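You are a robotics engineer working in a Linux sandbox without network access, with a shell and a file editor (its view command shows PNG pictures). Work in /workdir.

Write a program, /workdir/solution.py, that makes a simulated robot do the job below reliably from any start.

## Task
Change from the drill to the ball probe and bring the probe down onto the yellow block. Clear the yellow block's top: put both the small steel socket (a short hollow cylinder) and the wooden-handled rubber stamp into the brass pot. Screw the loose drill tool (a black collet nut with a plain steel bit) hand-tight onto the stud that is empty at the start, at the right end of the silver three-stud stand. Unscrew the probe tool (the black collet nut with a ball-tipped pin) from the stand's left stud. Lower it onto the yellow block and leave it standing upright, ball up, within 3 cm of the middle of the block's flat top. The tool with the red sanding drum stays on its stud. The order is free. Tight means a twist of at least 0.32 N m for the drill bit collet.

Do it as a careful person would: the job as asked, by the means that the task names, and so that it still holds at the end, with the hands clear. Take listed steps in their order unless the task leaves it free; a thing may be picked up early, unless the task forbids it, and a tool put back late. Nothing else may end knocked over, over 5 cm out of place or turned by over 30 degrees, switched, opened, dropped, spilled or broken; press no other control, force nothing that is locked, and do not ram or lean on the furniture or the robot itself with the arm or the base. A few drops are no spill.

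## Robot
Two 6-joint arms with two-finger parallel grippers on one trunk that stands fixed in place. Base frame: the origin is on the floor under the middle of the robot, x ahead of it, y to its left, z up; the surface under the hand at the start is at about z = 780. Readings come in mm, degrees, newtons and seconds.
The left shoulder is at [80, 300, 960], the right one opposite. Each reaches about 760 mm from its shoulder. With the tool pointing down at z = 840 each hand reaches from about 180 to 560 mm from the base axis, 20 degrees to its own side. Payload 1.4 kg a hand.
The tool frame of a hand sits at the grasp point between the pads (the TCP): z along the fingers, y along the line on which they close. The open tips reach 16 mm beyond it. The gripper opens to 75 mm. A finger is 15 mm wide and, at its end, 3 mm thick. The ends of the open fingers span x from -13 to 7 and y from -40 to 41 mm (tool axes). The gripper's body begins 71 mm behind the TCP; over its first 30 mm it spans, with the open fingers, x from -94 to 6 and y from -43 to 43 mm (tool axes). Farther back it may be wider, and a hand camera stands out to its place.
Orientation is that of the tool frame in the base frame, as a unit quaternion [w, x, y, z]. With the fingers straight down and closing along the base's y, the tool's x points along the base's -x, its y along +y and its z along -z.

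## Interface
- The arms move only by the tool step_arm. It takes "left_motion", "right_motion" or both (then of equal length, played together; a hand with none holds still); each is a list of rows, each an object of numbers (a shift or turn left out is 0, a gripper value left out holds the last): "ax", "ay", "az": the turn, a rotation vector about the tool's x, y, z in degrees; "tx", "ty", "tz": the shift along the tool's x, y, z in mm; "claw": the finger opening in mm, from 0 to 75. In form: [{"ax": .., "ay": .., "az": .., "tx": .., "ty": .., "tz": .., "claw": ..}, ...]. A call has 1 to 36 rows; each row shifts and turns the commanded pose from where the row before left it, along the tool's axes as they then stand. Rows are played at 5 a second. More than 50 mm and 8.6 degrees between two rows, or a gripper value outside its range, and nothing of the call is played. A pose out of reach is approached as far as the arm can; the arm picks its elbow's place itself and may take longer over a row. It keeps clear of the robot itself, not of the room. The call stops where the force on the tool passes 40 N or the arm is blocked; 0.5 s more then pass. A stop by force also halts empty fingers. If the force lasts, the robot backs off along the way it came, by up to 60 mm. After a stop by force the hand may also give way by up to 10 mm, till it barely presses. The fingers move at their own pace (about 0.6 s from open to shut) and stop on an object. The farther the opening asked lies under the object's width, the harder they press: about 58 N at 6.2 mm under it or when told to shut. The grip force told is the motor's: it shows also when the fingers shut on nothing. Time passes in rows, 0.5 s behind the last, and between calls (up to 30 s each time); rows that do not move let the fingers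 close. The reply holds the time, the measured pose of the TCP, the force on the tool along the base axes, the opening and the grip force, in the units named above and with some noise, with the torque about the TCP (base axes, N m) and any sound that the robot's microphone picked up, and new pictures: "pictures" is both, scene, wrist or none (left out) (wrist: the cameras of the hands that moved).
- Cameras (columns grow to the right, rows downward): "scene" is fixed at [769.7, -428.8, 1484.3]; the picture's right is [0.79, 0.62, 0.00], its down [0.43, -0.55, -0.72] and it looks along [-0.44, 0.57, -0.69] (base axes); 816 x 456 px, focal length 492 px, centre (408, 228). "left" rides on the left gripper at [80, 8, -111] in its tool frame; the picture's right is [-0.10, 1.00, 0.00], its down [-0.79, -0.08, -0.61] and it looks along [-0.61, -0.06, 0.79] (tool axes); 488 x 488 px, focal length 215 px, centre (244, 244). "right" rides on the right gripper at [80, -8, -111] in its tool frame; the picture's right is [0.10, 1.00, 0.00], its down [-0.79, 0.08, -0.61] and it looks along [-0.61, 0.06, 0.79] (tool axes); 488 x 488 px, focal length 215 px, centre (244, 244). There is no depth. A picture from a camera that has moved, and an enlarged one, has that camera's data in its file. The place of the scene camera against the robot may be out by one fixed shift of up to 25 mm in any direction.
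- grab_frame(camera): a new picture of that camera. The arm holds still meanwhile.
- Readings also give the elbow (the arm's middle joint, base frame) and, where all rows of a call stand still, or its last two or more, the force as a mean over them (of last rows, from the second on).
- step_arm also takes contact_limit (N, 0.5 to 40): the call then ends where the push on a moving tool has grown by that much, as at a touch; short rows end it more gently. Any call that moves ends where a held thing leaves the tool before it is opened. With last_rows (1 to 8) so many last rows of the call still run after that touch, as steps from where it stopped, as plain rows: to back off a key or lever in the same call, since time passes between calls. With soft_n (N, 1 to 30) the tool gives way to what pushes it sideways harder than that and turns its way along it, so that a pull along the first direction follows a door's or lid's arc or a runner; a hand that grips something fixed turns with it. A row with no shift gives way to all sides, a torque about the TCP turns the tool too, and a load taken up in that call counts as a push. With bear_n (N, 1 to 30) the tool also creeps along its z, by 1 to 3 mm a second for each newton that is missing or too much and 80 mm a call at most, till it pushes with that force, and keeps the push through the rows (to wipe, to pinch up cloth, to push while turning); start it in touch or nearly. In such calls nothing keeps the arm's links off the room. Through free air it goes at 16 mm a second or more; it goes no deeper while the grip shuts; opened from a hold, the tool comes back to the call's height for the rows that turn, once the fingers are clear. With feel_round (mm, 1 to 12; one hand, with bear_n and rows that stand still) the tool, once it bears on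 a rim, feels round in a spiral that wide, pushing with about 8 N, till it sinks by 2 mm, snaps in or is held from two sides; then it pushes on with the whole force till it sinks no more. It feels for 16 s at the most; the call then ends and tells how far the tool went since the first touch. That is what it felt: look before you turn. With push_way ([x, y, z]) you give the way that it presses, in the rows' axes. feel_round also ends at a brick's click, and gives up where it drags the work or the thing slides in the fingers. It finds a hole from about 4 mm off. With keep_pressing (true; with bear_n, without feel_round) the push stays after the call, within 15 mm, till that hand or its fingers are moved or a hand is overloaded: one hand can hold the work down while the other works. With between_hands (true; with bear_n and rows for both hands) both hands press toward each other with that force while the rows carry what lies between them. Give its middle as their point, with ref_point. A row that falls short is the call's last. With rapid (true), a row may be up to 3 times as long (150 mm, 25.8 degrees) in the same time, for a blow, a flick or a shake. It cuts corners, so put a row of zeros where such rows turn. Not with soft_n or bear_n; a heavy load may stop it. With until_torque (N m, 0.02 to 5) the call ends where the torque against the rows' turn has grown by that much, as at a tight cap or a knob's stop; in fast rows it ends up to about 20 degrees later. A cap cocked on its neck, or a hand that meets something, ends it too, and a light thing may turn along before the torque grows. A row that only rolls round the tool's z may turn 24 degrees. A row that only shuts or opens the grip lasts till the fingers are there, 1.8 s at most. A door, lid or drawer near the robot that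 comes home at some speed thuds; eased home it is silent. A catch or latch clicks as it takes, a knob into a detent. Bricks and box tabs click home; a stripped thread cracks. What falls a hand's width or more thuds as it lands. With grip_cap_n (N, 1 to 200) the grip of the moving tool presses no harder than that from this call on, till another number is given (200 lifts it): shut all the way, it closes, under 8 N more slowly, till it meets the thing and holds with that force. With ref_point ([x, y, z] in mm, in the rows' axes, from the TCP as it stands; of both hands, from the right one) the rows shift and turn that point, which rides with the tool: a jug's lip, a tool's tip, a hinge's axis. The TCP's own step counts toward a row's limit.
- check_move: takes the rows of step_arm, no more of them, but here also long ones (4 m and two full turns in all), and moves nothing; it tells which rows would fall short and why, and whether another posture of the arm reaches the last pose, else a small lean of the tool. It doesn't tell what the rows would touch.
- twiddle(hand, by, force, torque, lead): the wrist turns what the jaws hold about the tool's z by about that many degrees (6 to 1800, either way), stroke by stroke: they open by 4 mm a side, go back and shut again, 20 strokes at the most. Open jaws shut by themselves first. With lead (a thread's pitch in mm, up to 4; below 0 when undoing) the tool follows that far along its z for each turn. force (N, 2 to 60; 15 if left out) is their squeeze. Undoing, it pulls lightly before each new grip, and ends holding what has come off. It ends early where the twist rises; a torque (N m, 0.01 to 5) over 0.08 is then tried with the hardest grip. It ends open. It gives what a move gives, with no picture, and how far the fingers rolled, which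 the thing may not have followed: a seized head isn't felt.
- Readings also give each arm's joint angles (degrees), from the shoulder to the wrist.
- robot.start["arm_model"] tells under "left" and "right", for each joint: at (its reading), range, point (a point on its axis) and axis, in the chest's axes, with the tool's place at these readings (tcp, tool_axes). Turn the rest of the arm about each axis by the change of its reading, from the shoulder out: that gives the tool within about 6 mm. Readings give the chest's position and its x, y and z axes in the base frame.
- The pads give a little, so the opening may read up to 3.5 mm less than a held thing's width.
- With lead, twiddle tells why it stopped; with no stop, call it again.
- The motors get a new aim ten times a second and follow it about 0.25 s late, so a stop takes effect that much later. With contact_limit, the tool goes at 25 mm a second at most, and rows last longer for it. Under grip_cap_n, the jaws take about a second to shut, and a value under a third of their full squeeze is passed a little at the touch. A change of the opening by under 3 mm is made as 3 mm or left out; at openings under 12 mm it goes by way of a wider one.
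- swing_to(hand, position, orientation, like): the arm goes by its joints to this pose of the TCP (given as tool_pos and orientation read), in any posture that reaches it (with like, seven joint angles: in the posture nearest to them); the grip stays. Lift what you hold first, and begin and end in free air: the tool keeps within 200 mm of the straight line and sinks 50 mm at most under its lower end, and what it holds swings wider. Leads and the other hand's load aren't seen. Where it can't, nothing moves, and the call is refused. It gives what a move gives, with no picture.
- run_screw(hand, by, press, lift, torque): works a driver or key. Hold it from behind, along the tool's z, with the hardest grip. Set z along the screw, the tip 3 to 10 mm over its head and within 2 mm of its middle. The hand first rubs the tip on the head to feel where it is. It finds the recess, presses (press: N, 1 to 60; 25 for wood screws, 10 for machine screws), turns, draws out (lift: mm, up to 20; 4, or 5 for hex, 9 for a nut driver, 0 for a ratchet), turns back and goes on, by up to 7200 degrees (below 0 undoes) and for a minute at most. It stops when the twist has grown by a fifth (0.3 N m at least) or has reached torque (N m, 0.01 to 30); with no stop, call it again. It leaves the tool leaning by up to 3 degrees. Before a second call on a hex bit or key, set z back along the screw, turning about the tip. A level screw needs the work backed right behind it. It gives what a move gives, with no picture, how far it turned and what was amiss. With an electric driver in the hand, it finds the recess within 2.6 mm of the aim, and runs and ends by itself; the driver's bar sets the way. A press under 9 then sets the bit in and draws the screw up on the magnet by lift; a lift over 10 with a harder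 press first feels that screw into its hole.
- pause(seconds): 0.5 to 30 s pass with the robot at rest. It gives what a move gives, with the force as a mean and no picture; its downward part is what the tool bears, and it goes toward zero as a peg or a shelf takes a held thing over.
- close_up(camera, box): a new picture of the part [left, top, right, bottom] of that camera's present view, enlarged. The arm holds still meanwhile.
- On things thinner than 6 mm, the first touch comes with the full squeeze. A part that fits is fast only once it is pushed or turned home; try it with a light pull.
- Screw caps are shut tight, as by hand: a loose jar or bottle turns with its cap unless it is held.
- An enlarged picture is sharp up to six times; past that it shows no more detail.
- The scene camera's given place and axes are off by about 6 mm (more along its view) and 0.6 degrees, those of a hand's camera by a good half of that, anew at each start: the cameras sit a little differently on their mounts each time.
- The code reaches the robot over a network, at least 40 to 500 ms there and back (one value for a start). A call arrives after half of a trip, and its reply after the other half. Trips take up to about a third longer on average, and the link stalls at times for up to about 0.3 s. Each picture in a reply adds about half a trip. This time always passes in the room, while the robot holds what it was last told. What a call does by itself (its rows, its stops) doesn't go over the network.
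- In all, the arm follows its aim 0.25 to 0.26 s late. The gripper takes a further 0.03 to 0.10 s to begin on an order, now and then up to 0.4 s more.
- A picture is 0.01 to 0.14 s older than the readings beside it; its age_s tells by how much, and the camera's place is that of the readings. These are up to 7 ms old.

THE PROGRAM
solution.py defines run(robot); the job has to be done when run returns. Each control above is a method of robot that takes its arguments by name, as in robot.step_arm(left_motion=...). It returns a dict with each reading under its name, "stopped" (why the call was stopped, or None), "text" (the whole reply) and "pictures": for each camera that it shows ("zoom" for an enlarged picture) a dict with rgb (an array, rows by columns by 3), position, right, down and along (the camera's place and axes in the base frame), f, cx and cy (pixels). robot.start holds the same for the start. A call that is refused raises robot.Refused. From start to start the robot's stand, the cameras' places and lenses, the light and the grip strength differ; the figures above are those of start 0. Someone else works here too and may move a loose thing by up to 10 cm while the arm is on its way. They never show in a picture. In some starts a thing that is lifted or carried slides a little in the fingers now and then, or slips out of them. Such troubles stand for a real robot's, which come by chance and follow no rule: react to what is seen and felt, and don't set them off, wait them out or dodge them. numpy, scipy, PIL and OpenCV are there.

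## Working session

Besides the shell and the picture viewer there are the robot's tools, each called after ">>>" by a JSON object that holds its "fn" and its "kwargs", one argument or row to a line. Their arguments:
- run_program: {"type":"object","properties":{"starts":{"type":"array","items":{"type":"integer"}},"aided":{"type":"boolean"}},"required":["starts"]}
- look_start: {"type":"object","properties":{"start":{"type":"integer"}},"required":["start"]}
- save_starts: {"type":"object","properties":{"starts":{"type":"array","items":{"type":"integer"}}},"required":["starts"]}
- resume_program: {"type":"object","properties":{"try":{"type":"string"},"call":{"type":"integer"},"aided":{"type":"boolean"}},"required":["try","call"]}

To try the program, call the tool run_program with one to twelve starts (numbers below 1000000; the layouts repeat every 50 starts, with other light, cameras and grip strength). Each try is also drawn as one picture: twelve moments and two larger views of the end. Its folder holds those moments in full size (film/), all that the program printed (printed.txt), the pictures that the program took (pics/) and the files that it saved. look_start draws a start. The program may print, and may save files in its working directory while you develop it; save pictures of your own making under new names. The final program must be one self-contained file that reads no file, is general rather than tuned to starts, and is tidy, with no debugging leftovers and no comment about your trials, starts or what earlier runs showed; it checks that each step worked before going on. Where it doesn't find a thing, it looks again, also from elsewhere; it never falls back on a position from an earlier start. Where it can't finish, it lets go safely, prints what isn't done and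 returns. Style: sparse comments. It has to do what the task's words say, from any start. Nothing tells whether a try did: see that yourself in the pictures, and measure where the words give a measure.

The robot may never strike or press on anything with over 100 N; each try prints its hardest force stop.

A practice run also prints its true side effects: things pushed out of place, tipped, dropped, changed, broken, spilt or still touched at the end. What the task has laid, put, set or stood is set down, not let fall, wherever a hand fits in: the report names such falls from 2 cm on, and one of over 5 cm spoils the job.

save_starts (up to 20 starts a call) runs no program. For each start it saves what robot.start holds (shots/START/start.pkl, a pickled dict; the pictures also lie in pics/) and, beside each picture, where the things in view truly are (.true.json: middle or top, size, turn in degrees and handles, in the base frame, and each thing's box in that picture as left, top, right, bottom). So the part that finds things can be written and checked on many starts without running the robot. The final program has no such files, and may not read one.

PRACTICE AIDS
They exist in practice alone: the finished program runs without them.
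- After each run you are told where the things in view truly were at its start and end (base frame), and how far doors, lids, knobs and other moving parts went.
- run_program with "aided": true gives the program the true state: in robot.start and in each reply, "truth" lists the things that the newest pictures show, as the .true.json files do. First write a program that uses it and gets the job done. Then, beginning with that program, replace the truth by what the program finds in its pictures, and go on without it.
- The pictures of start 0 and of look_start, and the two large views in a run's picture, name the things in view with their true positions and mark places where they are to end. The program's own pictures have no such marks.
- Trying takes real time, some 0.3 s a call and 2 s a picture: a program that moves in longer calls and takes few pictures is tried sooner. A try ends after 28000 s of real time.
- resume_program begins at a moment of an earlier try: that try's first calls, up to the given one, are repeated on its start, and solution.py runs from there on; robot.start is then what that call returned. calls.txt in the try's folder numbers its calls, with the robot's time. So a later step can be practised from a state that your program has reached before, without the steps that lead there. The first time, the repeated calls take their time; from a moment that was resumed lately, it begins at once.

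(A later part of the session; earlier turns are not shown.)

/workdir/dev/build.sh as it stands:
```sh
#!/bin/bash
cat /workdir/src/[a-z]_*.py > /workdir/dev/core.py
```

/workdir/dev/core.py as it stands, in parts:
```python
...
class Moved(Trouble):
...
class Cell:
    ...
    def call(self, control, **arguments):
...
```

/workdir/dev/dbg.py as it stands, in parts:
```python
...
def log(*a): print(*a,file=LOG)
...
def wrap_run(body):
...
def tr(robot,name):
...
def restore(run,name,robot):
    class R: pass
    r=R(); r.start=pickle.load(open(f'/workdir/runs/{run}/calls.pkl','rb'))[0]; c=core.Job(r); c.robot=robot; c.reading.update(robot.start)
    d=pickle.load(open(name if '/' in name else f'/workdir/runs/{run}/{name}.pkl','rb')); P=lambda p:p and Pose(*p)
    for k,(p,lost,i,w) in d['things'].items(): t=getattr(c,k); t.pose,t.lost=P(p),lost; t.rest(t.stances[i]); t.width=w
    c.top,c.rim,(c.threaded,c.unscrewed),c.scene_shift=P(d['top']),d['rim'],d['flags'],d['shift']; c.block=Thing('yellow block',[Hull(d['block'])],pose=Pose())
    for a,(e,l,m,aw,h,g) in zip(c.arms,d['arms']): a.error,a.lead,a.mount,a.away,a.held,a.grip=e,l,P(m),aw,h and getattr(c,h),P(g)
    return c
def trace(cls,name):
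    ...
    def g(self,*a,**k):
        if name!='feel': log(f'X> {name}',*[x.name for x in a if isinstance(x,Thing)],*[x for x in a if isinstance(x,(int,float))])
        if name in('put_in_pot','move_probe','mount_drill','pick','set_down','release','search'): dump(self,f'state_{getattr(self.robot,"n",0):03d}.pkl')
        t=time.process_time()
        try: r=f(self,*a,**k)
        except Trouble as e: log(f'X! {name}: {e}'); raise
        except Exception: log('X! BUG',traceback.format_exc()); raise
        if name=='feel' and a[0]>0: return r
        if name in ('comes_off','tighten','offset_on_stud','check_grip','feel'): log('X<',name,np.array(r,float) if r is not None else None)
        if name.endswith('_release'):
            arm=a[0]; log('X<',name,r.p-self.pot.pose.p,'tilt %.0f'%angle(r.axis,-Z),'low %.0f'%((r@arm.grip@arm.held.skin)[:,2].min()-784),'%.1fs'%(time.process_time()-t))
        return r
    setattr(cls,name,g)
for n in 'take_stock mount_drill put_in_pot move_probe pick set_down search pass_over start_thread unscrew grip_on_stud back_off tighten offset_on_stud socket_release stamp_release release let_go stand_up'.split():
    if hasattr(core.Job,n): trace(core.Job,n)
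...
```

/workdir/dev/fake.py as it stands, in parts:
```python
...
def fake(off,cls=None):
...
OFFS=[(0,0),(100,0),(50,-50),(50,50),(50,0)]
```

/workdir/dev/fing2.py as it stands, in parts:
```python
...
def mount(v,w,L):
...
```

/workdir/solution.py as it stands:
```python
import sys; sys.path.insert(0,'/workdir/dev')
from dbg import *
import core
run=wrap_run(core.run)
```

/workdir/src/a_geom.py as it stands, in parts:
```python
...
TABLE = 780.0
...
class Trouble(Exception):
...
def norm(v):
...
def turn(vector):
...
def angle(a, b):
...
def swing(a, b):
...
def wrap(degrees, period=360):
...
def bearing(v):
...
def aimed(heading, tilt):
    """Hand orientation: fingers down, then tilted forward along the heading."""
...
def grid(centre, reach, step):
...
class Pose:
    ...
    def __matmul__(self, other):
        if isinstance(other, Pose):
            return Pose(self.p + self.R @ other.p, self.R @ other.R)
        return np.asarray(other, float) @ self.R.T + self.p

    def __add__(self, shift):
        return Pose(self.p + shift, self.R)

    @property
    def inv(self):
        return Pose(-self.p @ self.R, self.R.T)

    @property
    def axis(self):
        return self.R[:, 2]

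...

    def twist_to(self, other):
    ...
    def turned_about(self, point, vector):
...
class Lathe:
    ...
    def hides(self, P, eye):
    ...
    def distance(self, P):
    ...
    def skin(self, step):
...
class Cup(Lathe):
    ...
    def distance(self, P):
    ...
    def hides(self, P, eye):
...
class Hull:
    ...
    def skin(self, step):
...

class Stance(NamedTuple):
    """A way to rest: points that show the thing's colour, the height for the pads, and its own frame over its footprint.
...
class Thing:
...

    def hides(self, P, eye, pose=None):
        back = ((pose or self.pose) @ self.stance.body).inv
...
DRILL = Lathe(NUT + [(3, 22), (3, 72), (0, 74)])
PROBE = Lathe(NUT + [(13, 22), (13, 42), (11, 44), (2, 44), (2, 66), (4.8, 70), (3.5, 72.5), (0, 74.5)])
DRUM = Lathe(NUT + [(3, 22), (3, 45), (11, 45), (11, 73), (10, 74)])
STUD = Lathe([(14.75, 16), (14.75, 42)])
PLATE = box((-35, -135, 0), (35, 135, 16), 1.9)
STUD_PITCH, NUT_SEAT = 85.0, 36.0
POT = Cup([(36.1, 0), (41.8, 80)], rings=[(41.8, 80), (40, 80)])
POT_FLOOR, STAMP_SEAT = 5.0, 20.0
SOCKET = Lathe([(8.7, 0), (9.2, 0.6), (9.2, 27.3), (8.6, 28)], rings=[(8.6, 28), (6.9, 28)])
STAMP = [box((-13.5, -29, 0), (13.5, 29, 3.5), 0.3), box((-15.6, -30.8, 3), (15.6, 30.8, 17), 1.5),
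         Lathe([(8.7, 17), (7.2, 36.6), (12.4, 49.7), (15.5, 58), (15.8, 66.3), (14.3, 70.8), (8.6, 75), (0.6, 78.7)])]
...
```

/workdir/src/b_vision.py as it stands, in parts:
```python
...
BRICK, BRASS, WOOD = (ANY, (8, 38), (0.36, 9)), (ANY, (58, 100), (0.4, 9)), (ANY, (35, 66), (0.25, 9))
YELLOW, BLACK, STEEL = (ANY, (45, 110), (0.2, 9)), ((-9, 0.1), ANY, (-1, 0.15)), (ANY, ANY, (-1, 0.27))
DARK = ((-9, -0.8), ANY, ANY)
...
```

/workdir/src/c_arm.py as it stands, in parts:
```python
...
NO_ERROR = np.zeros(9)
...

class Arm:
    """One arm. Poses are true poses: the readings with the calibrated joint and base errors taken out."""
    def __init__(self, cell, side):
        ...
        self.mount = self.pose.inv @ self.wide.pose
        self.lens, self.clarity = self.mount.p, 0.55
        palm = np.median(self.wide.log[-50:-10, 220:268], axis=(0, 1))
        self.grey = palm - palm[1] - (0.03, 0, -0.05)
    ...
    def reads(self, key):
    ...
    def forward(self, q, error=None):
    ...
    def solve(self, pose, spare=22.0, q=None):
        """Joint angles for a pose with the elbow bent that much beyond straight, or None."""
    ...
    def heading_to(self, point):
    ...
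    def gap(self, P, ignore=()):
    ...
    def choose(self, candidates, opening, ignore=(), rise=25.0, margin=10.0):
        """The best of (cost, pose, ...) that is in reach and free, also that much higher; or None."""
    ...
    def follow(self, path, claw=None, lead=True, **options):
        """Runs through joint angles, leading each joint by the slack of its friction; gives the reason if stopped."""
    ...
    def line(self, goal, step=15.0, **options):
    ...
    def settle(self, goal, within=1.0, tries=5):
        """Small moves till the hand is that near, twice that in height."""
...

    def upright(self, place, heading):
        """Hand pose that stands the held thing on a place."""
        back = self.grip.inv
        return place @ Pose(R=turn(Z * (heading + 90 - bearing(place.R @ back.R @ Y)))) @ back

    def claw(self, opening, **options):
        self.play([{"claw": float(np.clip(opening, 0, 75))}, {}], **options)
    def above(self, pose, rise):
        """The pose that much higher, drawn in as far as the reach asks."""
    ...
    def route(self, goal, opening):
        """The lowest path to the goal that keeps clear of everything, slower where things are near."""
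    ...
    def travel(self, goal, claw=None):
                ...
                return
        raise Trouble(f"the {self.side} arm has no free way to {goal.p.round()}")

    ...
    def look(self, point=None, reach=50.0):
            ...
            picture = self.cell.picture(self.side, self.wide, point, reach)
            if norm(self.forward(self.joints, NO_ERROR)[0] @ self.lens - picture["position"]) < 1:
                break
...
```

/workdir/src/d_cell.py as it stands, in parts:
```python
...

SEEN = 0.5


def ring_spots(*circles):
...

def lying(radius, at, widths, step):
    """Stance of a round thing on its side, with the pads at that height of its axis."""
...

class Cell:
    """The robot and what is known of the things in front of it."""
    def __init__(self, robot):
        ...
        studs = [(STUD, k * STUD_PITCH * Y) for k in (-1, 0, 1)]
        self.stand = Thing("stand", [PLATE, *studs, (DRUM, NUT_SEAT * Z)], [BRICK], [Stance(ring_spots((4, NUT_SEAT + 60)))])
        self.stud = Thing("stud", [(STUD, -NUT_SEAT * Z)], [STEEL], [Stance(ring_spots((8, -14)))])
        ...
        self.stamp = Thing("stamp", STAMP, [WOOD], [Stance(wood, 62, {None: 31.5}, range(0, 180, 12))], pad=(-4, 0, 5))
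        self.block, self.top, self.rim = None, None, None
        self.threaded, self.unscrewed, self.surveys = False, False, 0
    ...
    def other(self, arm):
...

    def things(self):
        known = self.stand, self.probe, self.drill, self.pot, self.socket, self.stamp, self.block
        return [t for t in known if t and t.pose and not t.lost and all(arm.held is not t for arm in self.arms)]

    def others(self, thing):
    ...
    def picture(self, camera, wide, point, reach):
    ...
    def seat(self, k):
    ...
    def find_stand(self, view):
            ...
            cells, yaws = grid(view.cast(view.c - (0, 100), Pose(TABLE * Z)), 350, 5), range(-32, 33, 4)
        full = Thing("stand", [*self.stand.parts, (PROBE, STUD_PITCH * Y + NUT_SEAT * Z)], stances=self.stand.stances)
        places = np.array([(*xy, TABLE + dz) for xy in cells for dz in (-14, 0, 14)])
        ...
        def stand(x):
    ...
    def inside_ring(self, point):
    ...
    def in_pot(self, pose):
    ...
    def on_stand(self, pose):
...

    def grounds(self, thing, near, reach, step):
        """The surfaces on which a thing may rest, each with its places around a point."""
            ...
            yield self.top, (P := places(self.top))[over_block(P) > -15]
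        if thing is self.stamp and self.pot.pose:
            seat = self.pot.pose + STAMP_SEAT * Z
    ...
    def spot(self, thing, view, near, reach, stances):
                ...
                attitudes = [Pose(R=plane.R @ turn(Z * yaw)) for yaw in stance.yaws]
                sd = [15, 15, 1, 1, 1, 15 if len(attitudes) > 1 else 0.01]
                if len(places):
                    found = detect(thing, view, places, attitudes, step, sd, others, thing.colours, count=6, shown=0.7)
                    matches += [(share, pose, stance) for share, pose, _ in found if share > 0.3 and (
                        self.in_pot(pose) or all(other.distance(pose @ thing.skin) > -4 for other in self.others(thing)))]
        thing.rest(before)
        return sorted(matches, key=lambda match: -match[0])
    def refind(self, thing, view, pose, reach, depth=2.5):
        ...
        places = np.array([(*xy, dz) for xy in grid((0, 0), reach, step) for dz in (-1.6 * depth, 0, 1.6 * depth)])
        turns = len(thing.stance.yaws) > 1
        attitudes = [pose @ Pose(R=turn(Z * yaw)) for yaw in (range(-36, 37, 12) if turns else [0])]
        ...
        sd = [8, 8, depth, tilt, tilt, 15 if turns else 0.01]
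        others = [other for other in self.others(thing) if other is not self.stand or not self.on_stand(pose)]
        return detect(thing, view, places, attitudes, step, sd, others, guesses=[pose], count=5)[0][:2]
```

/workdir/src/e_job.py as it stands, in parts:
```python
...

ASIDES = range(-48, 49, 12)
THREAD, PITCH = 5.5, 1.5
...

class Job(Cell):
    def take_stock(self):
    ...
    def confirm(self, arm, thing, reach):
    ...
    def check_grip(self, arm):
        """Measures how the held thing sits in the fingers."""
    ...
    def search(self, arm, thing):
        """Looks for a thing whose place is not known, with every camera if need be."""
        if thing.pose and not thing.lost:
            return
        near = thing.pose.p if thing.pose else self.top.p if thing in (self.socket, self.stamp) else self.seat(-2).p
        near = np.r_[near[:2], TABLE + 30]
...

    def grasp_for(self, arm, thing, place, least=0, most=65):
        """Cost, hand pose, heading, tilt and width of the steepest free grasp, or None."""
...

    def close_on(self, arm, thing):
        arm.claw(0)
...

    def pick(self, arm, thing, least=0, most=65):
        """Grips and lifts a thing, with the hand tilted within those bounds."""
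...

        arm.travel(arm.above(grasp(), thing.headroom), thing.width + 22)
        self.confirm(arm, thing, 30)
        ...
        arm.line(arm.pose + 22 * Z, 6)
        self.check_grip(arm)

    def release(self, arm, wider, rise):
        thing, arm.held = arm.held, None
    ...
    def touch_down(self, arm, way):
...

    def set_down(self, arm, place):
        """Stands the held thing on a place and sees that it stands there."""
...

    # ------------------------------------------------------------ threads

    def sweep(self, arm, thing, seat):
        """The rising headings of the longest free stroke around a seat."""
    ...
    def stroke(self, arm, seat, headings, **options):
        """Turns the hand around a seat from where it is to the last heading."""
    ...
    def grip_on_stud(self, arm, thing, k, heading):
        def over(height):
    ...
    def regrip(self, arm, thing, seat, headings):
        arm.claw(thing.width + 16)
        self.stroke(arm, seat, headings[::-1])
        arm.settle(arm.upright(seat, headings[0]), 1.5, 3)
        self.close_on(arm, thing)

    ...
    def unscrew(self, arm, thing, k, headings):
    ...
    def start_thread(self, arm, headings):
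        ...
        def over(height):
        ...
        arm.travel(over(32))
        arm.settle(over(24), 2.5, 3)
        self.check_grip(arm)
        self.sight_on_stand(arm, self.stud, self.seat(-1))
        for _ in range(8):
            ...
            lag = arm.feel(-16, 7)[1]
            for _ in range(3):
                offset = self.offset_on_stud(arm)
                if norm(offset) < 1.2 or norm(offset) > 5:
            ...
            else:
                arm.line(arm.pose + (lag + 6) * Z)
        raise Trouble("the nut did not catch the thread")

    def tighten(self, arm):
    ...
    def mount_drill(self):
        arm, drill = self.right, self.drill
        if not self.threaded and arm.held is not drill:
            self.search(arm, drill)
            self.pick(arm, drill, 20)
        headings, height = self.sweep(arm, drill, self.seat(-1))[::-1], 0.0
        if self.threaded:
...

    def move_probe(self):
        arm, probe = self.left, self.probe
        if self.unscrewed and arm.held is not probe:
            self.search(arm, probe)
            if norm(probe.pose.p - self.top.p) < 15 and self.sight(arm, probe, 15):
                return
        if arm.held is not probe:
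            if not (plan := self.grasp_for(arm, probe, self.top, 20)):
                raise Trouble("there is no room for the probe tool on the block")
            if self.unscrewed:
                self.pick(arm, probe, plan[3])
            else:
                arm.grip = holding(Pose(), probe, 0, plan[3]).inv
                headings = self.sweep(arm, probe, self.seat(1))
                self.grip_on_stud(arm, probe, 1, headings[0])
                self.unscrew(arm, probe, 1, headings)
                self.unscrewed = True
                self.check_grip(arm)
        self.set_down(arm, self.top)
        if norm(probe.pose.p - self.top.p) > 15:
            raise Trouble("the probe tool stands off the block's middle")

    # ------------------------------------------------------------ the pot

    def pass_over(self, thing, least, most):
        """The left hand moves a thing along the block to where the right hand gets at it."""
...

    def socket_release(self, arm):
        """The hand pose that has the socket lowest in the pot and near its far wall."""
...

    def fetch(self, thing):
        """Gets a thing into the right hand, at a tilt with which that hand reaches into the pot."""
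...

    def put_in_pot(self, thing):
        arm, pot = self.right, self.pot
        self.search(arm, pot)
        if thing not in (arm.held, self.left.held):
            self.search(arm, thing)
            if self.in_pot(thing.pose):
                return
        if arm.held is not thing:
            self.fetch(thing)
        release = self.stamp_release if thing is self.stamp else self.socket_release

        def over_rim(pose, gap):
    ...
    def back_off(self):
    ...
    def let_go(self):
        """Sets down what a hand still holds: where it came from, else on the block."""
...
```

```bash
cd /workdir; cp -r src src_024; python - <<'EOF'
def sub(f,a,b,n=1):
    s=open(f).read(); assert s.count(a)==n,(f,a,s.count(a)); open(f,'w').write(s.replace(a,b))
def between(f,a,b,new):
    s=open(f).read(); i=s.index(a); j=s.index(b,i); open(f,'w').write(s[:i]+new+s[j:])
G,V,A,C,J=('src/'+n for n in('a_geom.py','b_vision.py','c_arm.py','d_cell.py','e_job.py'))
between(G,"class Stance(NamedTuple):","    def hides(self, P, eye, pose=None):",'''class Hold(NamedTuple):
    """Height of the pads over a thing's footprint, the width between them, and the hand headings that suit if not all do."""
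    height: float = 0.0
    width: float = 0.0
    ways: tuple = ()


class Stance(NamedTuple):
    """A way to rest: points that show the thing's colour, its holds, the turns that look different, and its own frame."""
    spots: np.ndarray = np.zeros((0, 3))
    holds: tuple = (Hold(),)
    yaws: tuple = (0,)
    body: Pose = Pose()


class Thing:
    """Rigid set of shapes. Its pose is that of its footprint; lean is the angle from which it rights itself."""

    def __init__(self, name, parts, colours=(), upright=Stance(), pad=(-1, 0, 10), lean=10, pose=None):
        self.name, self.pose, self.lost = name, pose, False
        self.colours, self.stances, self.pad, self.lean = colours, [upright], np.array(pad, float), lean
        self.parts = [part if isinstance(part, tuple) else (part, np.zeros(3)) for part in parts]
        self.points = np.vstack([shape.skin(7) + at for shape, at in self.parts])
        self.rest(upright)

    def may_lie(self, dip, at, *widths):
        """Adds a stance on the side, tip toward x and dipping that much, with holds across and along the axis at that height."""
        R = turn((90 + dip) * Y)
        body = Pose((-at * R[0, 2], 0, -(self.points @ R[2]).min()), R)
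        height = (body @ (at * Z))[2]
        spots = np.array([(x, y, 1.4 * height) for x in (-6, -2, 2, 6) for y in (-2, 2)])
        holds = [Hold(max(height, 10.5), width, (way, way + 180)) for width, way in zip(widths, (0, 90))]
        self.stances.append(Stance(spots, holds, range(0, 360, 15), body))

    def rest(self, stance):
        self.stance, self.skin, self.hold = stance, stance.body @ self.points, stance.holds[0]
        self.centre = (self.skin.min(0) + self.skin.max(0)) / 2
        self.size = norm(self.skin - self.centre).max()

    @property
    def standing(self):
        return self.stance is self.stances[0]

    @property
    def width(self):
        return self.hold.width

    @property
    def headroom(self):
        """How far the hand has to rise from its grasp to be clear above the thing."""
        return self.skin[:, 2].max() - self.hold.height + 30

''')
# arm
sub(A,"        self.lens, self.clarity = self.mount.p, 0.55\n","        self.lens, self.clarity = self.reported.inv @ self.wide.pose.p, 0.55\n")
sub(A,'''    @property
    def joints(self):''','''    @property
    def reported(self):
        return Pose(self.reads("tool_pos"), Rotation.from_quat(np.roll(self.reads("orientation"), -1)).as_matrix())

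    @property
    def joints(self):''')
sub(A,'''norm(self.forward(self.joints, NO_ERROR)[0] @ self.lens - picture["position"]) < 1''','''norm(self.reported @ self.lens - picture["position"]) < 1''')
between(A,"        for _ in range(3):\n            path = self.route","        raise Trouble(f\"the {self.side} arm has no free way",'''        for _ in range(4):
            if path := self.route(goal, max(self.opening, claw or 0)):
                if not self.follow(path, claw) and norm(self.pose.p - goal.p) < 20:
                    return
            elif self.pose.p[2] < TABLE + 200:
                self.line(self.above(self.pose, 35), 10)
''')
# cell
between(C,"def lying(","class Cell:","")
between(C,"        self.stand = Thing(","        self.block, self.top, self.rim",'''        self.stand = Thing("stand", [PLATE, *studs, (DRUM, NUT_SEAT * Z)], [BRICK], Stance(ring_spots((4, NUT_SEAT + 60))))
        self.stud = Thing("stud", [(STUD, -NUT_SEAT * Z)], [STEEL], Stance(ring_spots((8, -14))))
        self.probe = Thing("probe tool", [PROBE], [BLACK, DARK], Stance(ring_spots((17, 6)), (NUT_HOLD, Hold(33, 26))), lean=25)
        self.drill = Thing("drill tool", [DRILL], [BLACK, DARK], Stance(ring_spots((13, 10)), (NUT_HOLD,)), lean=25)
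        self.pot = Thing("brass pot", [POT], [BRASS], Stance(ring_spots((25, 20), (25, 60))))
        self.socket = Thing("socket", [SOCKET], [STEEL], Stance(ring_spots((4, 28)), (Hold(17, 17.8),)))
        wood = np.vstack([ring_spots((8, 62)), [(0, y, 10) for y in range(-24, 25, 6)]])
        self.stamp = Thing("stamp", STAMP, [WOOD], Stance(wood, (Hold(62, 31.5),), range(0, 180, 12)), pad=(-4, 0, 5))
        self.probe.may_lie(12, 9, NUT_HOLD.width)
        self.drill.may_lie(8, 9, NUT_HOLD.width)
        self.socket.may_lie(0, 14, 17.8, 28)
        self.stamp.may_lie(0, 62, 31.5)
''')
sub(C,"SEEN = 0.5\n","SEEN = 0.5\nNUT_HOLD = Hold(13, 41.5)\n")
sub(C,"stances=self.stand.stances)","upright=self.stand.stance)")
sub(C,'''                sd = [15, 15, 1, 1, 1, 15 if len(attitudes) > 1 else 0.01]
''','''                sd = [15, 15, 1, *self.play_of(thing, plane)]
''')
between(C,"        turns = len(thing.stance.yaws) > 1","        others = [other for other",'''        sd = [8, 8, depth, *self.play_of(thing, pose)]
        attitudes = [pose @ Pose(R=turn(Z * yaw)) for yaw in (range(-36, 37, 12) if sd[5] > 1 else [0])]
''')
sub(C,'''    def grounds(self, thing''','''    def play_of(self, thing, pose):
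        """How far a thing may be turned from a pose, about x, y and z."""
        askew = not thing.standing or thing is self.stamp and self.in_pot(pose)
        tilt = 0.01 if self.on_stand(pose) else 6 if askew else 1
        return tilt, tilt, 15 if len(thing.stance.yaws) > 1 else 0.01

    def grounds(self, thing''')
sub(C,'''    def things(self):
        known = self.stand, self.probe, self.drill, self.pot, self.socket, self.stamp, self.block
        return [t for t in known if t and t.pose and not t.lost and all(arm.held is not t for arm in self.arms)]
''','''    def holder(self, thing):
        return next((arm for arm in self.arms if arm.held is thing), None)

    def things(self):
        known = self.stand, self.probe, self.drill, self.pot, self.socket, self.stamp, self.block
        return [thing for thing in known if thing and thing.pose and not thing.lost and not self.holder(thing)]
''')
# job
between(J,"ASIDES = range","class Job(Cell):",'''ASIDES, TILTS = range(-48, 49, 12), range(0, 66, 5)
THREAD, PITCH = 5.5, 1.5
TIGHT = 0.62


class Grasp(NamedTuple):
    cost: float
    pose: Pose
    heading: float
    tilt: float
    hold: Hold


def holding(place, thing, hold, heading, tilt):
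    """Hand pose with the pads on a thing that rests at a place."""
    R = swing(Z, place.axis) @ aimed(heading, tilt)
    return Pose(place @ (hold.height * Z) - R @ thing.pad, R)


''')
sub(J,"        if thing.pose and not thing.lost:\n            return\n","        if self.holder(thing) or thing in self.things():\n            return\n")
between(J,"    def grasp_for(self","    def close_on(",'''    def grasp_for(self, arm, thing, place, tilts, holds=()):
        """The steepest free grasp with one of the tilts and holds, or None."""
        natural, candidates, holds = arm.heading_to(place.p), [], holds or thing.stance.holds
        for (rank, hold), tilt in itertools.product(enumerate(holds), tilts):
            for aside in [wrap(bearing(place.R[:, 0]) + way - natural) for way in hold.ways] or ASIDES:
                pose = holding(place, thing, hold, natural + aside, tilt)
                candidates.append((20 * rank + abs(tilt) + 0.15 * abs(aside), pose, natural + aside, tilt, hold))
        best = arm.choose(candidates, max(hold.width for hold in holds) + 18, [thing])
        return best and Grasp(*best)

    def stand_for(self, arm, thing, grip, place, asides=ASIDES):
        """The free hand pose that puts a thing held with that grip on a place with the least lean, or None."""
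        natural, candidates = arm.heading_to(place.p), []
        for aside, lean in itertools.product(asides, range(-thing.lean, thing.lean + 1, 5)):
            pose = upright(grip, place, natural + aside)
            candidates.append((0.15 * abs(aside) + 8 * abs(lean), pose.turned_about(place.p, -lean * pose.R @ Y) + abs(lean) / 4 * Z))
        best = arm.choose(candidates, thing.width + 14, [thing])
        return best and best[1]

''')
between(J,"    def pick(self","        arm.travel(arm.above(grasp()",'''    def pick(self, arm, thing, plan):
        if not plan:
            raise Trouble(f"the {thing.name} is out of reach")
        first, thing.hold = thing.pose, plan.hold

        def grasp():
            return holding(thing.pose, thing, plan.hold, plan.heading + first.twist_to(thing.pose)[5] * (not thing.standing), plan.tilt)

''')
between(J,"    def set_down(self","    # ------------------------------------------------------------ threads",'''    def is_free(self, thing, place):
        return all(other.distance(place @ thing.skin) > 2 for other in self.others(thing))

    def set_down(self, arm, place, asides=ASIDES):
        """Puts the held thing on a place and sees that it rests there."""
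        thing = arm.held

        def plan():
            if not self.is_free(thing, place) or not (pose := self.stand_for(arm, thing, arm.grip, place, asides)):
                raise Trouble(f"the {thing.name} cannot be set down at {place.p.round()}")
            return pose

        arm.travel(arm.above(plan(), 32))
        self.check_grip(arm)
        goal = plan()
        arm.line(goal + 21 * Z, 6)
        arm.settle(goal + 19 * Z, 3, 3)
        self.touch_down(arm, 38)
        self.release(arm, 16, thing.headroom)
        thing.pose = Pose(thing.pose.p, swing(thing.pose.axis, place.axis) @ thing.pose.R)
        self.confirm(arm, thing, 15)

    def carry(self, arm, thing, place):
        """Moves a thing to a place if the arm has a grasp that serves at both ends."""
        if arm.held is not thing:
            pairs = [[self.grasp_for(arm, thing, pose, [tilt], [hold]) for pose in (thing.pose, place)]
                     for hold in thing.stance.holds for tilt in TILTS[4:]]
            if self.holder(thing) or not any(map(all, pairs)):
                return False
            self.pick(arm, thing, min(filter(all, pairs), key=lambda pair: max(plan.cost for plan in pair))[0])
        self.set_down(arm, place)
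        return True

    def righting_grasp(self, arm, thing, pose, places):
        """A grasp of a lying thing from the side of its tip, and a place where the hand can then stand it; or None."""
        lying, hold = thing.stance, thing.stance.holds[0]
        for (way, tilt), place in itertools.product(((0, -45), (180, 45), (0, -35), (180, 55), (0, -55), (180, 35)), places):
            if plan := self.grasp_for(arm, thing, pose, [tilt], [hold._replace(ways=[way])]):
                if self.stand_for(arm, thing, plan.pose.inv @ pose @ lying.body, place, AROUND):
                    return plan, place
        return None

    def stand_up(self, thing):
        """Stands a toppled thing on the bench beside the stand; if it lies the wrong way, it is first laid there crosswise."""
        self.let_go()
        for arm in sorted(self.arms, key=lambda arm: norm(thing.pose.p - arm.points[0])):
            places = [self.stand.pose @ Pose((15, arm.sign * y, 0)) for y in (215, 255, 185)]
            places = [Pose((*place.p[:2], TABLE)) for place in places if self.is_free(thing, place)]
            if not self.righting_grasp(arm, thing, thing.pose, places):
                plan = self.grasp_for(arm, thing, thing.pose, range(-45, 66, 10))
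                for place, aside in itertools.product(places * bool(plan), sorted(AROUND, key=abs)):
                    grip = plan.pose.inv @ thing.pose
                    if (pose := self.stand_for(arm, thing, grip, place, [aside])) and self.righting_grasp(arm, thing, pose @ grip, places):
                        self.pick(arm, thing, plan)
                        self.set_down(arm, place, [aside])
                        break
            if found := self.righting_grasp(arm, thing, thing.pose, places):
                self.pick(arm, thing, found[0])
                arm.grip, arm.source = arm.grip @ thing.stance.body, found[1]
                thing.rest(thing.stances[0])
                return self.set_down(arm, found[1], AROUND)
        raise Trouble(f"the {thing.name} lies where it cannot be stood up")

''')
sub(J,"ASIDES, TILTS = range(-48, 49, 12), range(0, 66, 5)","ASIDES, AROUND, TILTS = range(-48, 49, 12), range(-120, 121, 15), range(0, 66, 5)")
between(A,"    def upright(self","    def claw(self",'''    def upright(self, place, heading):
        return upright(self.grip, place, heading)

''')
sub(A,"class Arm:",'''def upright(grip, place, heading):
    """Hand pose that puts a thing held with that grip on a place."""
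    back = grip.inv
    return place @ Pose(R=turn(Z * (heading + 90 - bearing(place.R @ back.R @ Y)))) @ back


class Arm:''')
sub(J,'''        arm.claw(thing.width + 16)
        self.stroke(arm, seat, headings[::-1])''','''        arm.claw(thing.width + 16)
        slid = (arm.grip.inv @ thing.pad)[2] - thing.hold.height
        arm.grip = arm.grip @ Pose(max(0, slid - 3) * Z)
        self.stroke(arm, seat, headings[::-1])''')
sub(J,'''        arm.settle(over(24), 2.5, 3)
        self.check_grip(arm)
''','''        self.check_grip(arm)
        arm.settle(over(24), 2.5, 3)
''')
sub(J,'''                arm.line(arm.pose + (lag + 6) * Z)
        raise''','''                arm.line(arm.pose + (lag + 6) * Z)
            self.check_grip(arm)
        raise''')
sub(J,'''            self.search(arm, drill)
            self.pick(arm, drill, 20)
''','''            self.search(arm, drill)
            self.fetch(drill, self.tilts_reaching(drill, self.seat(-1) + 30 * Z, 48))
''')
between(J,"    def move_probe(self","    def socket_release(",'''    def move_probe(self):
        arm, probe = self.left, self.probe
        if not self.unscrewed:
            if not (plan := self.grasp_for(arm, probe, self.top, TILTS[4:], [NUT_HOLD])):
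                raise Trouble("there is no room for the probe tool on the block")
            arm.grip = holding(Pose(), probe, NUT_HOLD, 0, plan.tilt).inv
            headings = self.sweep(arm, probe, self.seat(1))
            self.grip_on_stud(arm, probe, 1, headings[0])
            self.unscrew(arm, probe, 1, headings)
            self.unscrewed = True
            self.check_grip(arm)
        self.search(arm, probe)
        if not probe.standing:
            self.stand_up(probe)
        if self.holder(probe) or norm(probe.pose.p - self.top.p) > 20:
            if not any(self.carry(arm, probe, self.top) for arm in self.arms):
                raise Trouble("the probe tool is out of reach")
        if norm(probe.pose.p - self.top.p) > 20:
            raise Trouble("the probe tool stands off the block's middle")

    # ------------------------------------------------------------ the pot

''')
between(J,"    def fetch(self","    def put_in_pot(","")
sub(J,"    # ------------------------------------------------------------ threads",'''    def pass_over(self, thing, tilts):
        """The left hand moves a thing to a place on the block where the right hand gets at it."""
        foot = thing.skin[thing.skin[:, 2] < 5][:, :2].max()
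        places = [self.top @ Pose((*xy, 0)) for xy in grid((0, 0), 140, 12)]
        places = [place for place in places if self.inside_ring(place.p) > max(foot - 8, 14)
                  and self.left.gap(place.p + np.outer((10, 30), Z), [thing, self.block]) > min(foot + 10, 35)]
        for place in sorted(places, key=lambda place: norm(place.p - self.right.points[0]))[:30]:
            if self.grasp_for(self.right, thing, place, tilts) and self.carry(self.left, thing, place):
                return
        raise Trouble(f"the {thing.name} cannot be passed to the right hand")

    def tilts_reaching(self, thing, place, aside=0):
        """The tilts with which the right hand gets a thing to a place."""
        arm = self.right
        return [tilt for tilt in TILTS[4:-1]
                if arm.solve(holding(place, thing, thing.hold, arm.heading_to(place.p) + aside, tilt), 19) is not None]

    def fetch(self, thing, tilts):
        """Gets a thing into the right hand at one of the tilts."""
        if not thing.standing and thing is not self.socket:
            self.stand_up(thing)
        if self.left.held is thing or not self.grasp_for(self.right, thing, thing.pose, tilts):
            self.pass_over(thing, tilts)
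        self.pick(self.right, thing, self.grasp_for(self.right, thing, thing.pose, tilts))

    # ------------------------------------------------------------ threads''')
between(J,"        if thing not in (arm.held, self.left.held):","        release = self.stamp_release",'''        self.search(arm, thing)
        if not self.holder(thing) and self.in_pot(thing.pose):
            return
        if arm.held is not thing or thing is self.stamp and not thing.standing:
            tilts = self.tilts_reaching(thing, pot.pose + 100 * Z)
            self.fetch(thing, tilts if thing is self.stamp else range((tilts[0] - 10) * thing.standing, 56, 5))
''')
EOF
dev/build.sh; sed -n '/def put_in_pot/,/^def run/p' src/e_job.py; python -c "
import sys; sys.path.insert(0,'dev'); import core"
```

```text
    def put_in_pot(self, thing):
        arm, pot = self.right, self.pot
        self.search(arm, pot)
        self.search(arm, thing)
        if not self.holder(thing) and self.in_pot(thing.pose):
            return
        if arm.held is not thing or thing is self.stamp and not thing.standing:
            tilts = self.tilts_reaching(thing, pot.pose + 100 * Z)
            self.fetch(thing, tilts if thing is self.stamp else range((tilts[0] - 10) * thing.standing, 56, 5))
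        release = self.stamp_release if thing is self.stamp else self.socket_release

        def over_rim(pose, gap):
            return arm.above(pose, pot.pose.p[2] + POT.top + gap - (pose @ arm.grip @ thing.skin)[:, 2].min())

        arm.travel(over_rim(release(arm), 30))
        self.check_grip(arm)
        self.confirm(arm, pot, 25)
        goal = release(arm)
        arm.line(over_rim(goal, 12), 8)
        arm.settle(over_rim(goal, 8), 2, 3)
        self.confirm(arm, pot, 8)
        goal = release(arm)
        arm.settle(over_rim(goal, 4), 1.5)
        if thing is self.stamp:
            arm.line(goal + 22 * Z, 6)
            self.touch_down(arm, 52)
        else:
            arm.line(goal + 6 * Z, 6)
            arm.settle(goal, 2, 3)
        self.release(arm, 10 if thing is self.stamp else 5, 110)
        thing.lost = True
        self.sight(arm, pot, 15)
        self.search(arm, pot)
        self.search(arm, thing)
        if not self.in_pot(thing.pose):
            raise Trouble(f"the {thing.name} is not in the pot")

    # ------------------------------------------------------------ attempts

    def back_off(self):
        for arm in self.arms:
            if arm.away:
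                if not arm.held and arm.reads("grasp_force") > 10:
                    arm.claw(arm.opening + 16)
                arm.line(arm.above(arm.pose, min(60, TABLE + 160 - arm.pose.p[2])), 10)

    def let_go(self):
        """Sets down what a hand still holds: where it came from, else on the block."""
        for arm in filter(lambda arm: arm.held, self.arms):
            for place in [arm.source] * bool(arm.source) + [self.top @ Pose((*xy, 0)) for xy in grid((0, 0), 50, 25)]:
                with suppress(Trouble):
                    if arm.held:
                        self.set_down(arm, place)

    def attempt(self, step, *arguments):
        """Runs a step till it works; gives the last trouble if it never does."""
        patience, reason = 10, None
        while patience > 0:
            try:
                step(*arguments)
                return None
            except Exception as trouble:
                patience, reason = patience - (1 if isinstance(trouble, Moved) else 2), trouble
            with suppress(Trouble, self.robot.Refused):
                self.back_off()
        return reason


def run(robot):
```

```bash
cd /workdir; cat > dev/ed.py <<'EOF'
def sub(f,a,b,n=1):
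    s=open(f).read(); assert s.count(a)==n,(f,a,s.count(a)); open(f,'w').write(s.replace(a,b))
def between(f,a,b,new):
    s=open(f).read(); i=s.index(a); j=s.index(b,i); open(f,'w').write(s[:i]+new+s[j:])
G,V,A,C,J=('/workdir/src/'+n for n in('a_geom.py','b_vision.py','c_arm.py','d_cell.py','e_job.py'))
EOF
cd dev; python - <<'EOF'
from ed import *
sub(J,"range(-120, 121, 15)","range(-120, 121, 12)")
sub(J,"def stand_for(self, arm, thing, grip, place, asides=ASIDES):","def stand_for(self, arm, thing, grip, place, asides=AROUND):")
sub(J,"def set_down(self, arm, place, asides=ASIDES):","def set_down(self, arm, place, asides=AROUND):")
sub(J,"lying.body, place, AROUND):","lying.body, place):")
sub(J,"return self.set_down(arm, found[1], AROUND)","return self.set_down(arm, found[1])")
sub(J,''', 19) is not None]
''',''', 19) is not None] or [60]
''')
sub(J,'''        if self.left.held is thing or not self.grasp_for(self.right''','''        if self.right.held is thing:
            return
        if self.left.held is thing or not self.grasp_for(self.right''')
sub(J,'''        if not self.threaded and arm.held is not drill:
''','''        if not self.threaded:
''')
sub(J,'''        if arm.held is not thing or thing is self.stamp and not thing.standing:
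            tilts = self.tilts_reaching(thing, pot.pose + 100 * Z)
            self.fetch(thing, tilts if thing is self.stamp else range((tilts[0] - 10) * thing.standing, 56, 5))
''','''        tilts = self.tilts_reaching(thing, pot.pose + 100 * Z)
        self.fetch(thing, tilts if thing is self.stamp else range((tilts[0] - 10) * thing.standing, 56, 5))
''')
sub(J,'''                self.back_off()
        return reason''','''                self.back_off()
                if patience < 7 and step != self.let_go:
                    self.let_go()
        return reason''')
sub(J,"THREAD, PITCH = 5.5, 1.5\n","")
sub(G,"STUD_PITCH, NUT_SEAT = 85.0, 36.0\n","STUD_PITCH, NUT_SEAT = 85.0, 36.0\nTHREAD, PITCH = 5.5, 1.5\n")
sub(C,'''        if thing is self.stamp and self.pot.pose:''','''        if thing in (self.drill, self.probe) and thing.standing:
            seat = self.seat(1 if thing is self.probe else -1) + THREAD * Z
            yield seat, (P := places(seat))[norm(P - seat.p) < 8]
        if thing is self.stamp and self.pot.pose:''')
sub(C,'''                    matches += [(share, pose, stance) for share, pose, _ in found if share > 0.3 and (
                        self.in_pot(pose) or all(other.distance(pose @ thing.skin) > -4 for other in self.others(thing)))]
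''','''                    matches += [(share, pose, stance) for share, pose, _ in found
                                if share > 0.3 and (self.in_pot(pose) or self.on_stand(pose) or self.is_free(thing, pose, -4))]
''')
sub(C,'''    def play_of(self''','''    def is_free(self, thing, place, gap=2):
        return all(other.distance(place @ thing.skin) > gap for other in self.others(thing))

    def play_of(self''')
between(J,"    def is_free(self","    def set_down(","")
EOF
./build.sh; cat > plan.py <<'EOF'
from fake import *
def virtual(c,talk=True):
    j3=lambda a,p:int(a.solve(p,3)[2])
    def pick(arm,thing,g):
        if not g: raise Trouble('reach')
        thing.hold=g.hold; arm.held,arm.grip=thing,g.pose.inv@thing.pose
        if talk: print('  pick',thing.name,arm.side,'tilt',g.tilt,'J3',j3(arm,g.pose),g.hold)
        c.trace+=arm.side[0]
    def sd(arm,place,asides=AROUND):
        t=arm.held; pose=c.stand_for(arm,t,arm.grip,place,asides)
        if not pose: raise Trouble('set')
        q=pose@arm.grip; t.pose=Pose(place.p,swing(q.axis,place.axis)@q.R); arm.held=None
        if talk: print('  set',place.p,'lean %.0f tilt %.0f head %.0f'%(angle(q.axis,place.axis),angle(pose.axis,-Z),wrap(bearing(pose.R@Y)-90)),arm.solve(pose,3))
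    c.pick,c.set_down,c.trace=pick,sd,''
    return j3
if __name__=='__main__':
  for off in OFFS:
    c=fake(off,Job); print(off); L,Rr=c.left,c.right; j3=virtual(c)
    tl=c.tilts_reaching(c.drill, c.seat(-1) + 30 * Z, 48); print('  tilts',tl); c.fetch(c.drill,tl)
    h=c.sweep(Rr,c.drill,c.seat(-1)); print('  sweep',int(h[-1]-h[0])); Rr.held=None; c.drill.pose=c.seat(-1)
    for thing in c.socket,c.stamp:
        arm,pot=Rr,c.pot; t=time.time()
        tilts = c.tilts_reaching(thing, pot.pose + 100 * Z)
        c.fetch(thing, tilts if thing is c.stamp else range((tilts[0] - 10) * thing.standing, 56, 5)); c.reading['right_grip_width']=thing.width-1.5
        r=(c.stamp_release if thing is c.stamp else c.socket_release)(arm)
        print('  release tilt %.0f low %.0f lean %.0f'%(angle(r.axis,-Z),(r@arm.grip@thing.skin)[:,2].min()-787,angle((r@arm.grip).axis,Z)),'J3',j3(arm,r),'%.1fs'%(time.time()-t)); arm.held=None; thing.pose=None
    g=c.grasp_for(L,c.probe,c.top,TILTS[4:],[NUT_HOLD]); L.grip=holding(Pose(),c.probe,NUT_HOLD,0,g.tilt).inv; h=c.sweep(L,c.probe,c.seat(1)); print('  probe tilt',g[3],'J3',j3(L,g[1]),'sweep',int(h[-1]-h[0]))
    L.held=c.probe; c.carry(L,c.probe,c.top)
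EOF
python plan.py
```

```text
(0, 0)
  tilts [20, 25, 30, 35, 40, 45, 50, 55, 60]
  pick drill tool right tilt 20 J3 87 Hold(height=13, width=41.5, ways=())
  sweep 120
  pick socket left tilt 25 J3 55 Hold(height=17, width=17.8, ways=())
  set [520.   38.2 830. ] lean 0 tilt 23 head -42 [ 30.2  50.3  61.2  46.   88.4 -11.8]
  pick socket right tilt 25 J3 50 Hold(height=17, width=17.8, ways=())
  release tilt 35 low 16 lean 10 J3 62 2.5s
  pick stamp right tilt 45 J3 53 Hold(height=62, width=31.5, ways=())
  release tilt 45 low 13 lean 0 J3 85 0.4s
  probe tilt 25 J3 49 sweep 120
  set [580. 110. 835.] lean 0 tilt 24 head -20 [21.5 56.9 49.1 50.4 94.  -0.3]
(100, 0)
  tilts [20, 25, 30, 35, 40, 45, 50, 55, 60]
  pick drill tool right tilt 25 J3 55 Hold(height=13, width=41.5, ways=())
  sweep 120
  pick socket left tilt 45 J3 49 Hold(height=17, width=17.8, ways=())
  set [620.   38.2 830. ] lean 0 tilt 42 head -61 [ 20.4  62.7  43.9  38.6  65.6 -33.6]
  pick socket right tilt 45 J3 49 Hold(height=17, width=17.8, ways=())
  release tilt 53 low 37 lean 8 J3 47 4.7s
  pick stamp left tilt 50 J3 43 Hold(height=62, width=31.5, ways=())
  set [632.   38.2 830. ] lean 0 tilt 47 head -49 [ 21.4  55.   53.4  27.3  72.2 -21. ]
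  pick stamp right tilt 55 J3 61 Hold(height=62, width=31.5, ways=())
  release tilt 55 low 13 lean 0 J3 61 1.2s
  probe tilt 50 J3 59 sweep 120
  set [680. 110. 835.] lean 0 tilt 49 head -17 [18.2 57.6 59.2 14.4 93.3 -2.2]
(50, -50)
  tilts [20, 25, 30, 35, 40, 45, 50, 55, 60]
  pick drill tool right tilt 20 J3 75 Hold(height=13, width=41.5, ways=())
  sweep 120
  pick socket left tilt 35 J3 42 Hold(height=17, width=17.8, ways=())
  set [570.  -11.8 830. ] lean 0 tilt 32 head -43 [ 31.2  60.   46.   41.8  85.9 -11.9]
  pick socket right tilt 30 J3 52 Hold(height=17, width=17.8, ways=())
  release tilt 38 low 19 lean 8 J3 49 2.7s
  pick stamp right tilt 50 J3 56 Hold(height=62, width=31.5, ways=())
  release tilt 50 low 13 lean 0 J3 80 0.3s
  probe tilt 40 J3 50 sweep 120
  set [630.  60. 835.] lean 0 tilt 39 head -23 [24.  58.9 50.8 31.9 93.6 -1.4]
(50, 50)
  tilts [20, 25, 30, 35, 40, 45, 50, 55, 60]
  pick drill tool right tilt 20 J3 57 Hold(height=13, width=41.5, ways=())
  sweep 120
  pick socket left tilt 30 J3 47 Hold(height=17, width=17.8, ways=())
  set [570.   88.2 830. ] lean 0 tilt 27 head -47 [ 21.6  52.1  58.9  43.1  81.2 -23.6]
  pick socket right tilt 45 J3 59 Hold(height=17, width=17.8, ways=())
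  release tilt 47 low 31 lean 2 J3 53 4.1s
  pick stamp right tilt 60 J3 43 Hold(height=62, width=31.5, ways=())
  release tilt 60 low 13 lean 0 J3 82 0.5s
  probe tilt 35 J3 58 sweep 120
  set [630. 160. 835.] lean 0 tilt 34 head -14 [15.2 53.8 58.2 33.9 94.  -1.1]
(50, 0)
  tilts [20, 25, 30, 35, 40, 45, 50, 55, 60]
  pick drill tool right tilt 20 J3 68 Hold(height=13, width=41.5, ways=())
  sweep 120
  pick socket left tilt 35 J3 54 Hold(height=17, width=17.8, ways=())
  set [570.   38.2 830. ] lean 0 tilt 32 head -51 [ 25.5  53.5  58.   38.4  78.7 -23.4]
  pick socket right tilt 35 J3 50 Hold(height=17, width=17.8, ways=())
  release tilt 41 low 25 lean 6 J3 48 3.3s
  pick stamp right tilt 60 J3 62 Hold(height=62, width=31.5, ways=())
  release tilt 60 low 13 lean 0 J3 89 0.4s
  probe tilt 40 J3 62 sweep 120
  set [630. 110. 835.] lean 0 tilt 39 head -18 [19.7 52.9 62.1 26.3 93.7 -1.4]
```

```bash
cd /workdir/dev; python - <<'EOF'
from ed import *
sub(J,"self.fetch(drill, self.tilts_reaching(drill, self.seat(-1) + 30 * Z, 48))","self.fetch(drill, SLANTS)")
between(J,"    def tilts_reaching(","    def fetch(","")
sub(J,'''        tilts = self.tilts_reaching(thing, pot.pose + 100 * Z)
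        self.fetch(thing, tilts if thing is self.stamp else range((tilts[0] - 10) * thing.standing, 56, 5))
''','''        self.fetch(thing, self.tilts_for_pot(thing))
''')
sub(J,"    def socket_release(",'''    def tilts_for_pot(self, thing):
        """The tilts of a grasp with which the right hand then reaches into the pot."""
        arm, over = self.right, self.pot.pose + 100 * Z
        least = next((tilt for tilt in SLANTS
                      if arm.solve(holding(over, thing, thing.hold, arm.heading_to(over.p), tilt), 19) is not None), 55)
        return range(least, 61, 5) if thing is self.stamp else range((least - 10) * thing.standing, 56, 5)

    def socket_release(''')
s=open(J).read().replace("TILTS[4:]","SLANTS").replace("ASIDES, AROUND, TILTS = range(-48, 49, 12), range(-120, 121, 12), range(0, 66, 5)","ASIDES, AROUND, SLANTS = range(-48, 49, 12), range(-120, 121, 12), range(20, 66, 5)"); open(J,'w').write(s)
s=open('plan.py').read().replace("tl=c.tilts_reaching(c.drill, c.seat(-1) + 30 * Z, 48); print('  tilts',tl); c.fetch(c.drill,tl)","c.fetch(c.drill,SLANTS)").replace("        tilts = c.tilts_reaching(thing, pot.pose + 100 * Z)\n","").replace("tilts if thing is c.stamp else range((tilts[0] - 10) * thing.standing, 56, 5)","c.tilts_for_pot(thing)").replace("TILTS[4:]","SLANTS"); open('plan.py','w').write(s)
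EOF
./build.sh; grep -n TILTS core.py; cat > cover3.py <<'EOF'
from plan import *
off=OFFS[int(sys.argv[1])]; c=fake(off,Job); virtual(c,False); print(off); o=np.r_[off,0]
cases={'drill':[(470,-100),(400,-95),(465,-45),(500,-150)],'probe':[(580,110),(540,140),(580,60),(465,215)],'stamp':[(570,60),(560,-50),(530,-110),(600,-190)]}
for name,pts in cases.items():
    t=getattr(c,name)
    if name=='probe': c.drill.rest(c.drill.stances[0]); c.drill.pose=c.seat(-1); c.socket.pose=c.stamp.pose=None
    if name=='stamp': c.probe.rest(c.probe.stances[0]); c.probe.pose=c.seat(1)
    for xy in pts:
        p=np.r_[xy,830]+o; base=c.top@Pose((*(c.top.inv@p)[:2],0)) if c.inside_ring(p)>0 else Pose((*p[:2],780)); row=''; t0=time.time()
        for yaw in range(0,360,30):
            t.rest(t.stances[1]); t.pose=base@Pose(R=turn(Z*yaw)); c.trace=''; c.left.held=c.right.held=None
            if not c.is_free(t,t.pose,0) or (base.p[2]<800 and c.block.distance(t.pose@t.skin)<-8): row+='  . '; continue
            try: c.stand_up(t); row+=f'{c.trace:>3} '
            except Trouble as e: row+=f'{c.trace+"-":>3} '
        print(name,xy,row,'%.0fs'%(time.time()-t0),flush=True)
EOF
time (for k in 0 1; do echo $k; done | xargs -P2 -n1 sh -c 'timeout 560 python cover3.py $0 > /tmp/cov$0.txt 2>&1'); cat /tmp/cov[0-1].txt
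```

```text
(0, 0)
drill (470, -100)  rr  rr  rr  rr   r   r   r   r   r   r   r  rr  25s
drill (400, -95)  rr  rr   .   .   .   r   r   r   r   r   r  rr  18s
drill (465, -45)  rr   .   .  rr   .   .   .   r   r   r   r  rr  15s
drill (500, -150)  rr  rr  rr  rr   r   r   r   r   r   r  rr  rr  27s
probe (580, 110)  ll  ll   -   -   l   l  ll   l   -   -  ll  ll  23s
probe (540, 140)  ll  ll  ll   l   l   l   l  ll   l  ll  ll  ll  27s
probe (580, 60)  ll  ll  rr   -   l   l  ll   l   r   -  ll  ll  28s
probe (465, 215)   .   .   -   -   -   l   .   .   .   -   .   .  4s
stamp (570, 60)   -  rr  rr   l   l   l   -   r   r  ll  ll  ll  7s
stamp (560, -50)   -   -   -   .   .   .   .   .   .   .   .   .  1s
stamp (530, -110)  rr  rr   -   -   .   .   .   .   -   -   -   -  4s
stamp (600, -190)   -  rr  rr   -   -   -   -   r   .   .   .   .  4s
(100, 0)
drill (470, -100)  rr  rr  rr  rr   -   r   r   r   r   r   -  rr  25s
drill (400, -95)  rr  rr   .   .   .   r   r   r   r   r   r  rr  21s
drill (465, -45)  rr   .   .  rr   .   .   .   r   r   r   -  rr  16s
drill (500, -150)  rr  rr  rr   -   -   r   r   r   r   -   -  rr  23s
probe (580, 110)   -   -   -   -   -   l   -   -   -   -   -   -  14s
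probe (540, 140)  ll   -   -   -   l   l   l   -   -   -  ll  ll  50s
probe (580, 60)   -   -   -   -   -   l   -   -   -   -   -   -  13s
probe (465, 215)   .   .   -   -   -   l   .   .   .   -   .   .  4s
stamp (570, 60)   -   -   -   -   -   l   -   -   -   -   -   -  8s
stamp (560, -50)   -   -   -   .   .   .   .   .   .   .   .   .  1s
stamp (530, -110)  rr  rr   -   -   .   .   .   .   -   -   -   -  5s
stamp (600, -190)   -   -   -   -   -   -   -   r   .   .   .   .  6s
real	3m7.096s
user	6m8.472s
sys	0m0.084s
```

```bash
cd /workdir/dev; python - <<'EOF'
s=open('dbg.py').read()
s=s.replace("t.rest(t.stances[i]); t.width=w","t.rest(t.stances[i]); t.hold=min(t.stance.holds,key=lambda h:abs(h.width-w))")
s=s.replace("release let_go stand_up'","release let_go stand_up carry'")
s=s.replace("'release','search')","'release','search','stand_up')")
open('dbg.py','w').write(s)
EOF
cat > sol_fault.py <<'EOF'
import sys; sys.path.insert(0,'/workdir/dev')
from dbg import *
import core, faults
run=wrap_run(faults.body)
EOF
cat > faults.py <<'EOF'
"Practice only: lays each thing on its side once, to exercise the recovery."
from dbg import *
import core
WHICH={'drill tool','socket','stamp','probe tool'}
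def body(robot):
    rng=np.random.default_rng(int(robot.start['pictures']['scene']['rgb'].sum())%100000); done=set()
    check=core.Job.check_grip
    def hook(job,arm):
        check(job,arm); t=arm.held
        if t.name in done or t.name not in WHICH: return
        done.add(t.name)
        for _ in range(400):
            if t is job.drill: place=Pose(np.r_[arm.source.p[:2]+rng.uniform(-1,1,2)*(35,25)+(-25,-10),TABLE])
            else: place=job.top@Pose(np.r_[rng.uniform(-1,1,2)*(20,35)+(-25,0),0])
            a=rng.uniform(0,360); axis=turn(Z*a)@X
            pose=arm.upright(place,arm.heading_to(place.p)+rng.uniform(-40,40)).turned_about(place.p,axis*(62 if t.lean>20 else 50))
            pose=pose+(place.p[2]+14-(pose@arm.grip@t.skin)[:,2].min())*Z
            if t is not job.drill: pose=pose+(place.p-(pose@arm.grip@t.centre))*(1,1,0)
            if arm.choose([(0,pose)],t.width+25,[t],60) and job.is_free(t,pose@arm.grip,12): break
        else: log('X- no topple',t.name); return
        arm.travel(pose+40*Z); arm.line(pose); arm.held=None; arm.claw(min(75,t.width+25)); job.call('pause',seconds=1)
        t.pose,t.lost=pose@arm.grip,True; log('X- toppled',t.name,t.pose.p,t.pose.axis)
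        raise Moved('toppled')
    core.Job.check_grip=hook
    fd=core.Job.find
    def find(job,t,*a):
        r=fd(job,t,*a); name={'drill tool':'drill bit collet','probe tool':'ball probe collet','stamp':'rubber stamp'}.get(t.name,t.name)
        log('X- find',t.name,r,t.standing,t.pose@t.centre if r else '',tr(robot,name) if name in robot.truth else ''); return r
    core.Job.find=find
    core.run(robot)
EOF
cp sol_fault.py ../solution.py; cp core.py core_025.py
```

```text
(no output)
```

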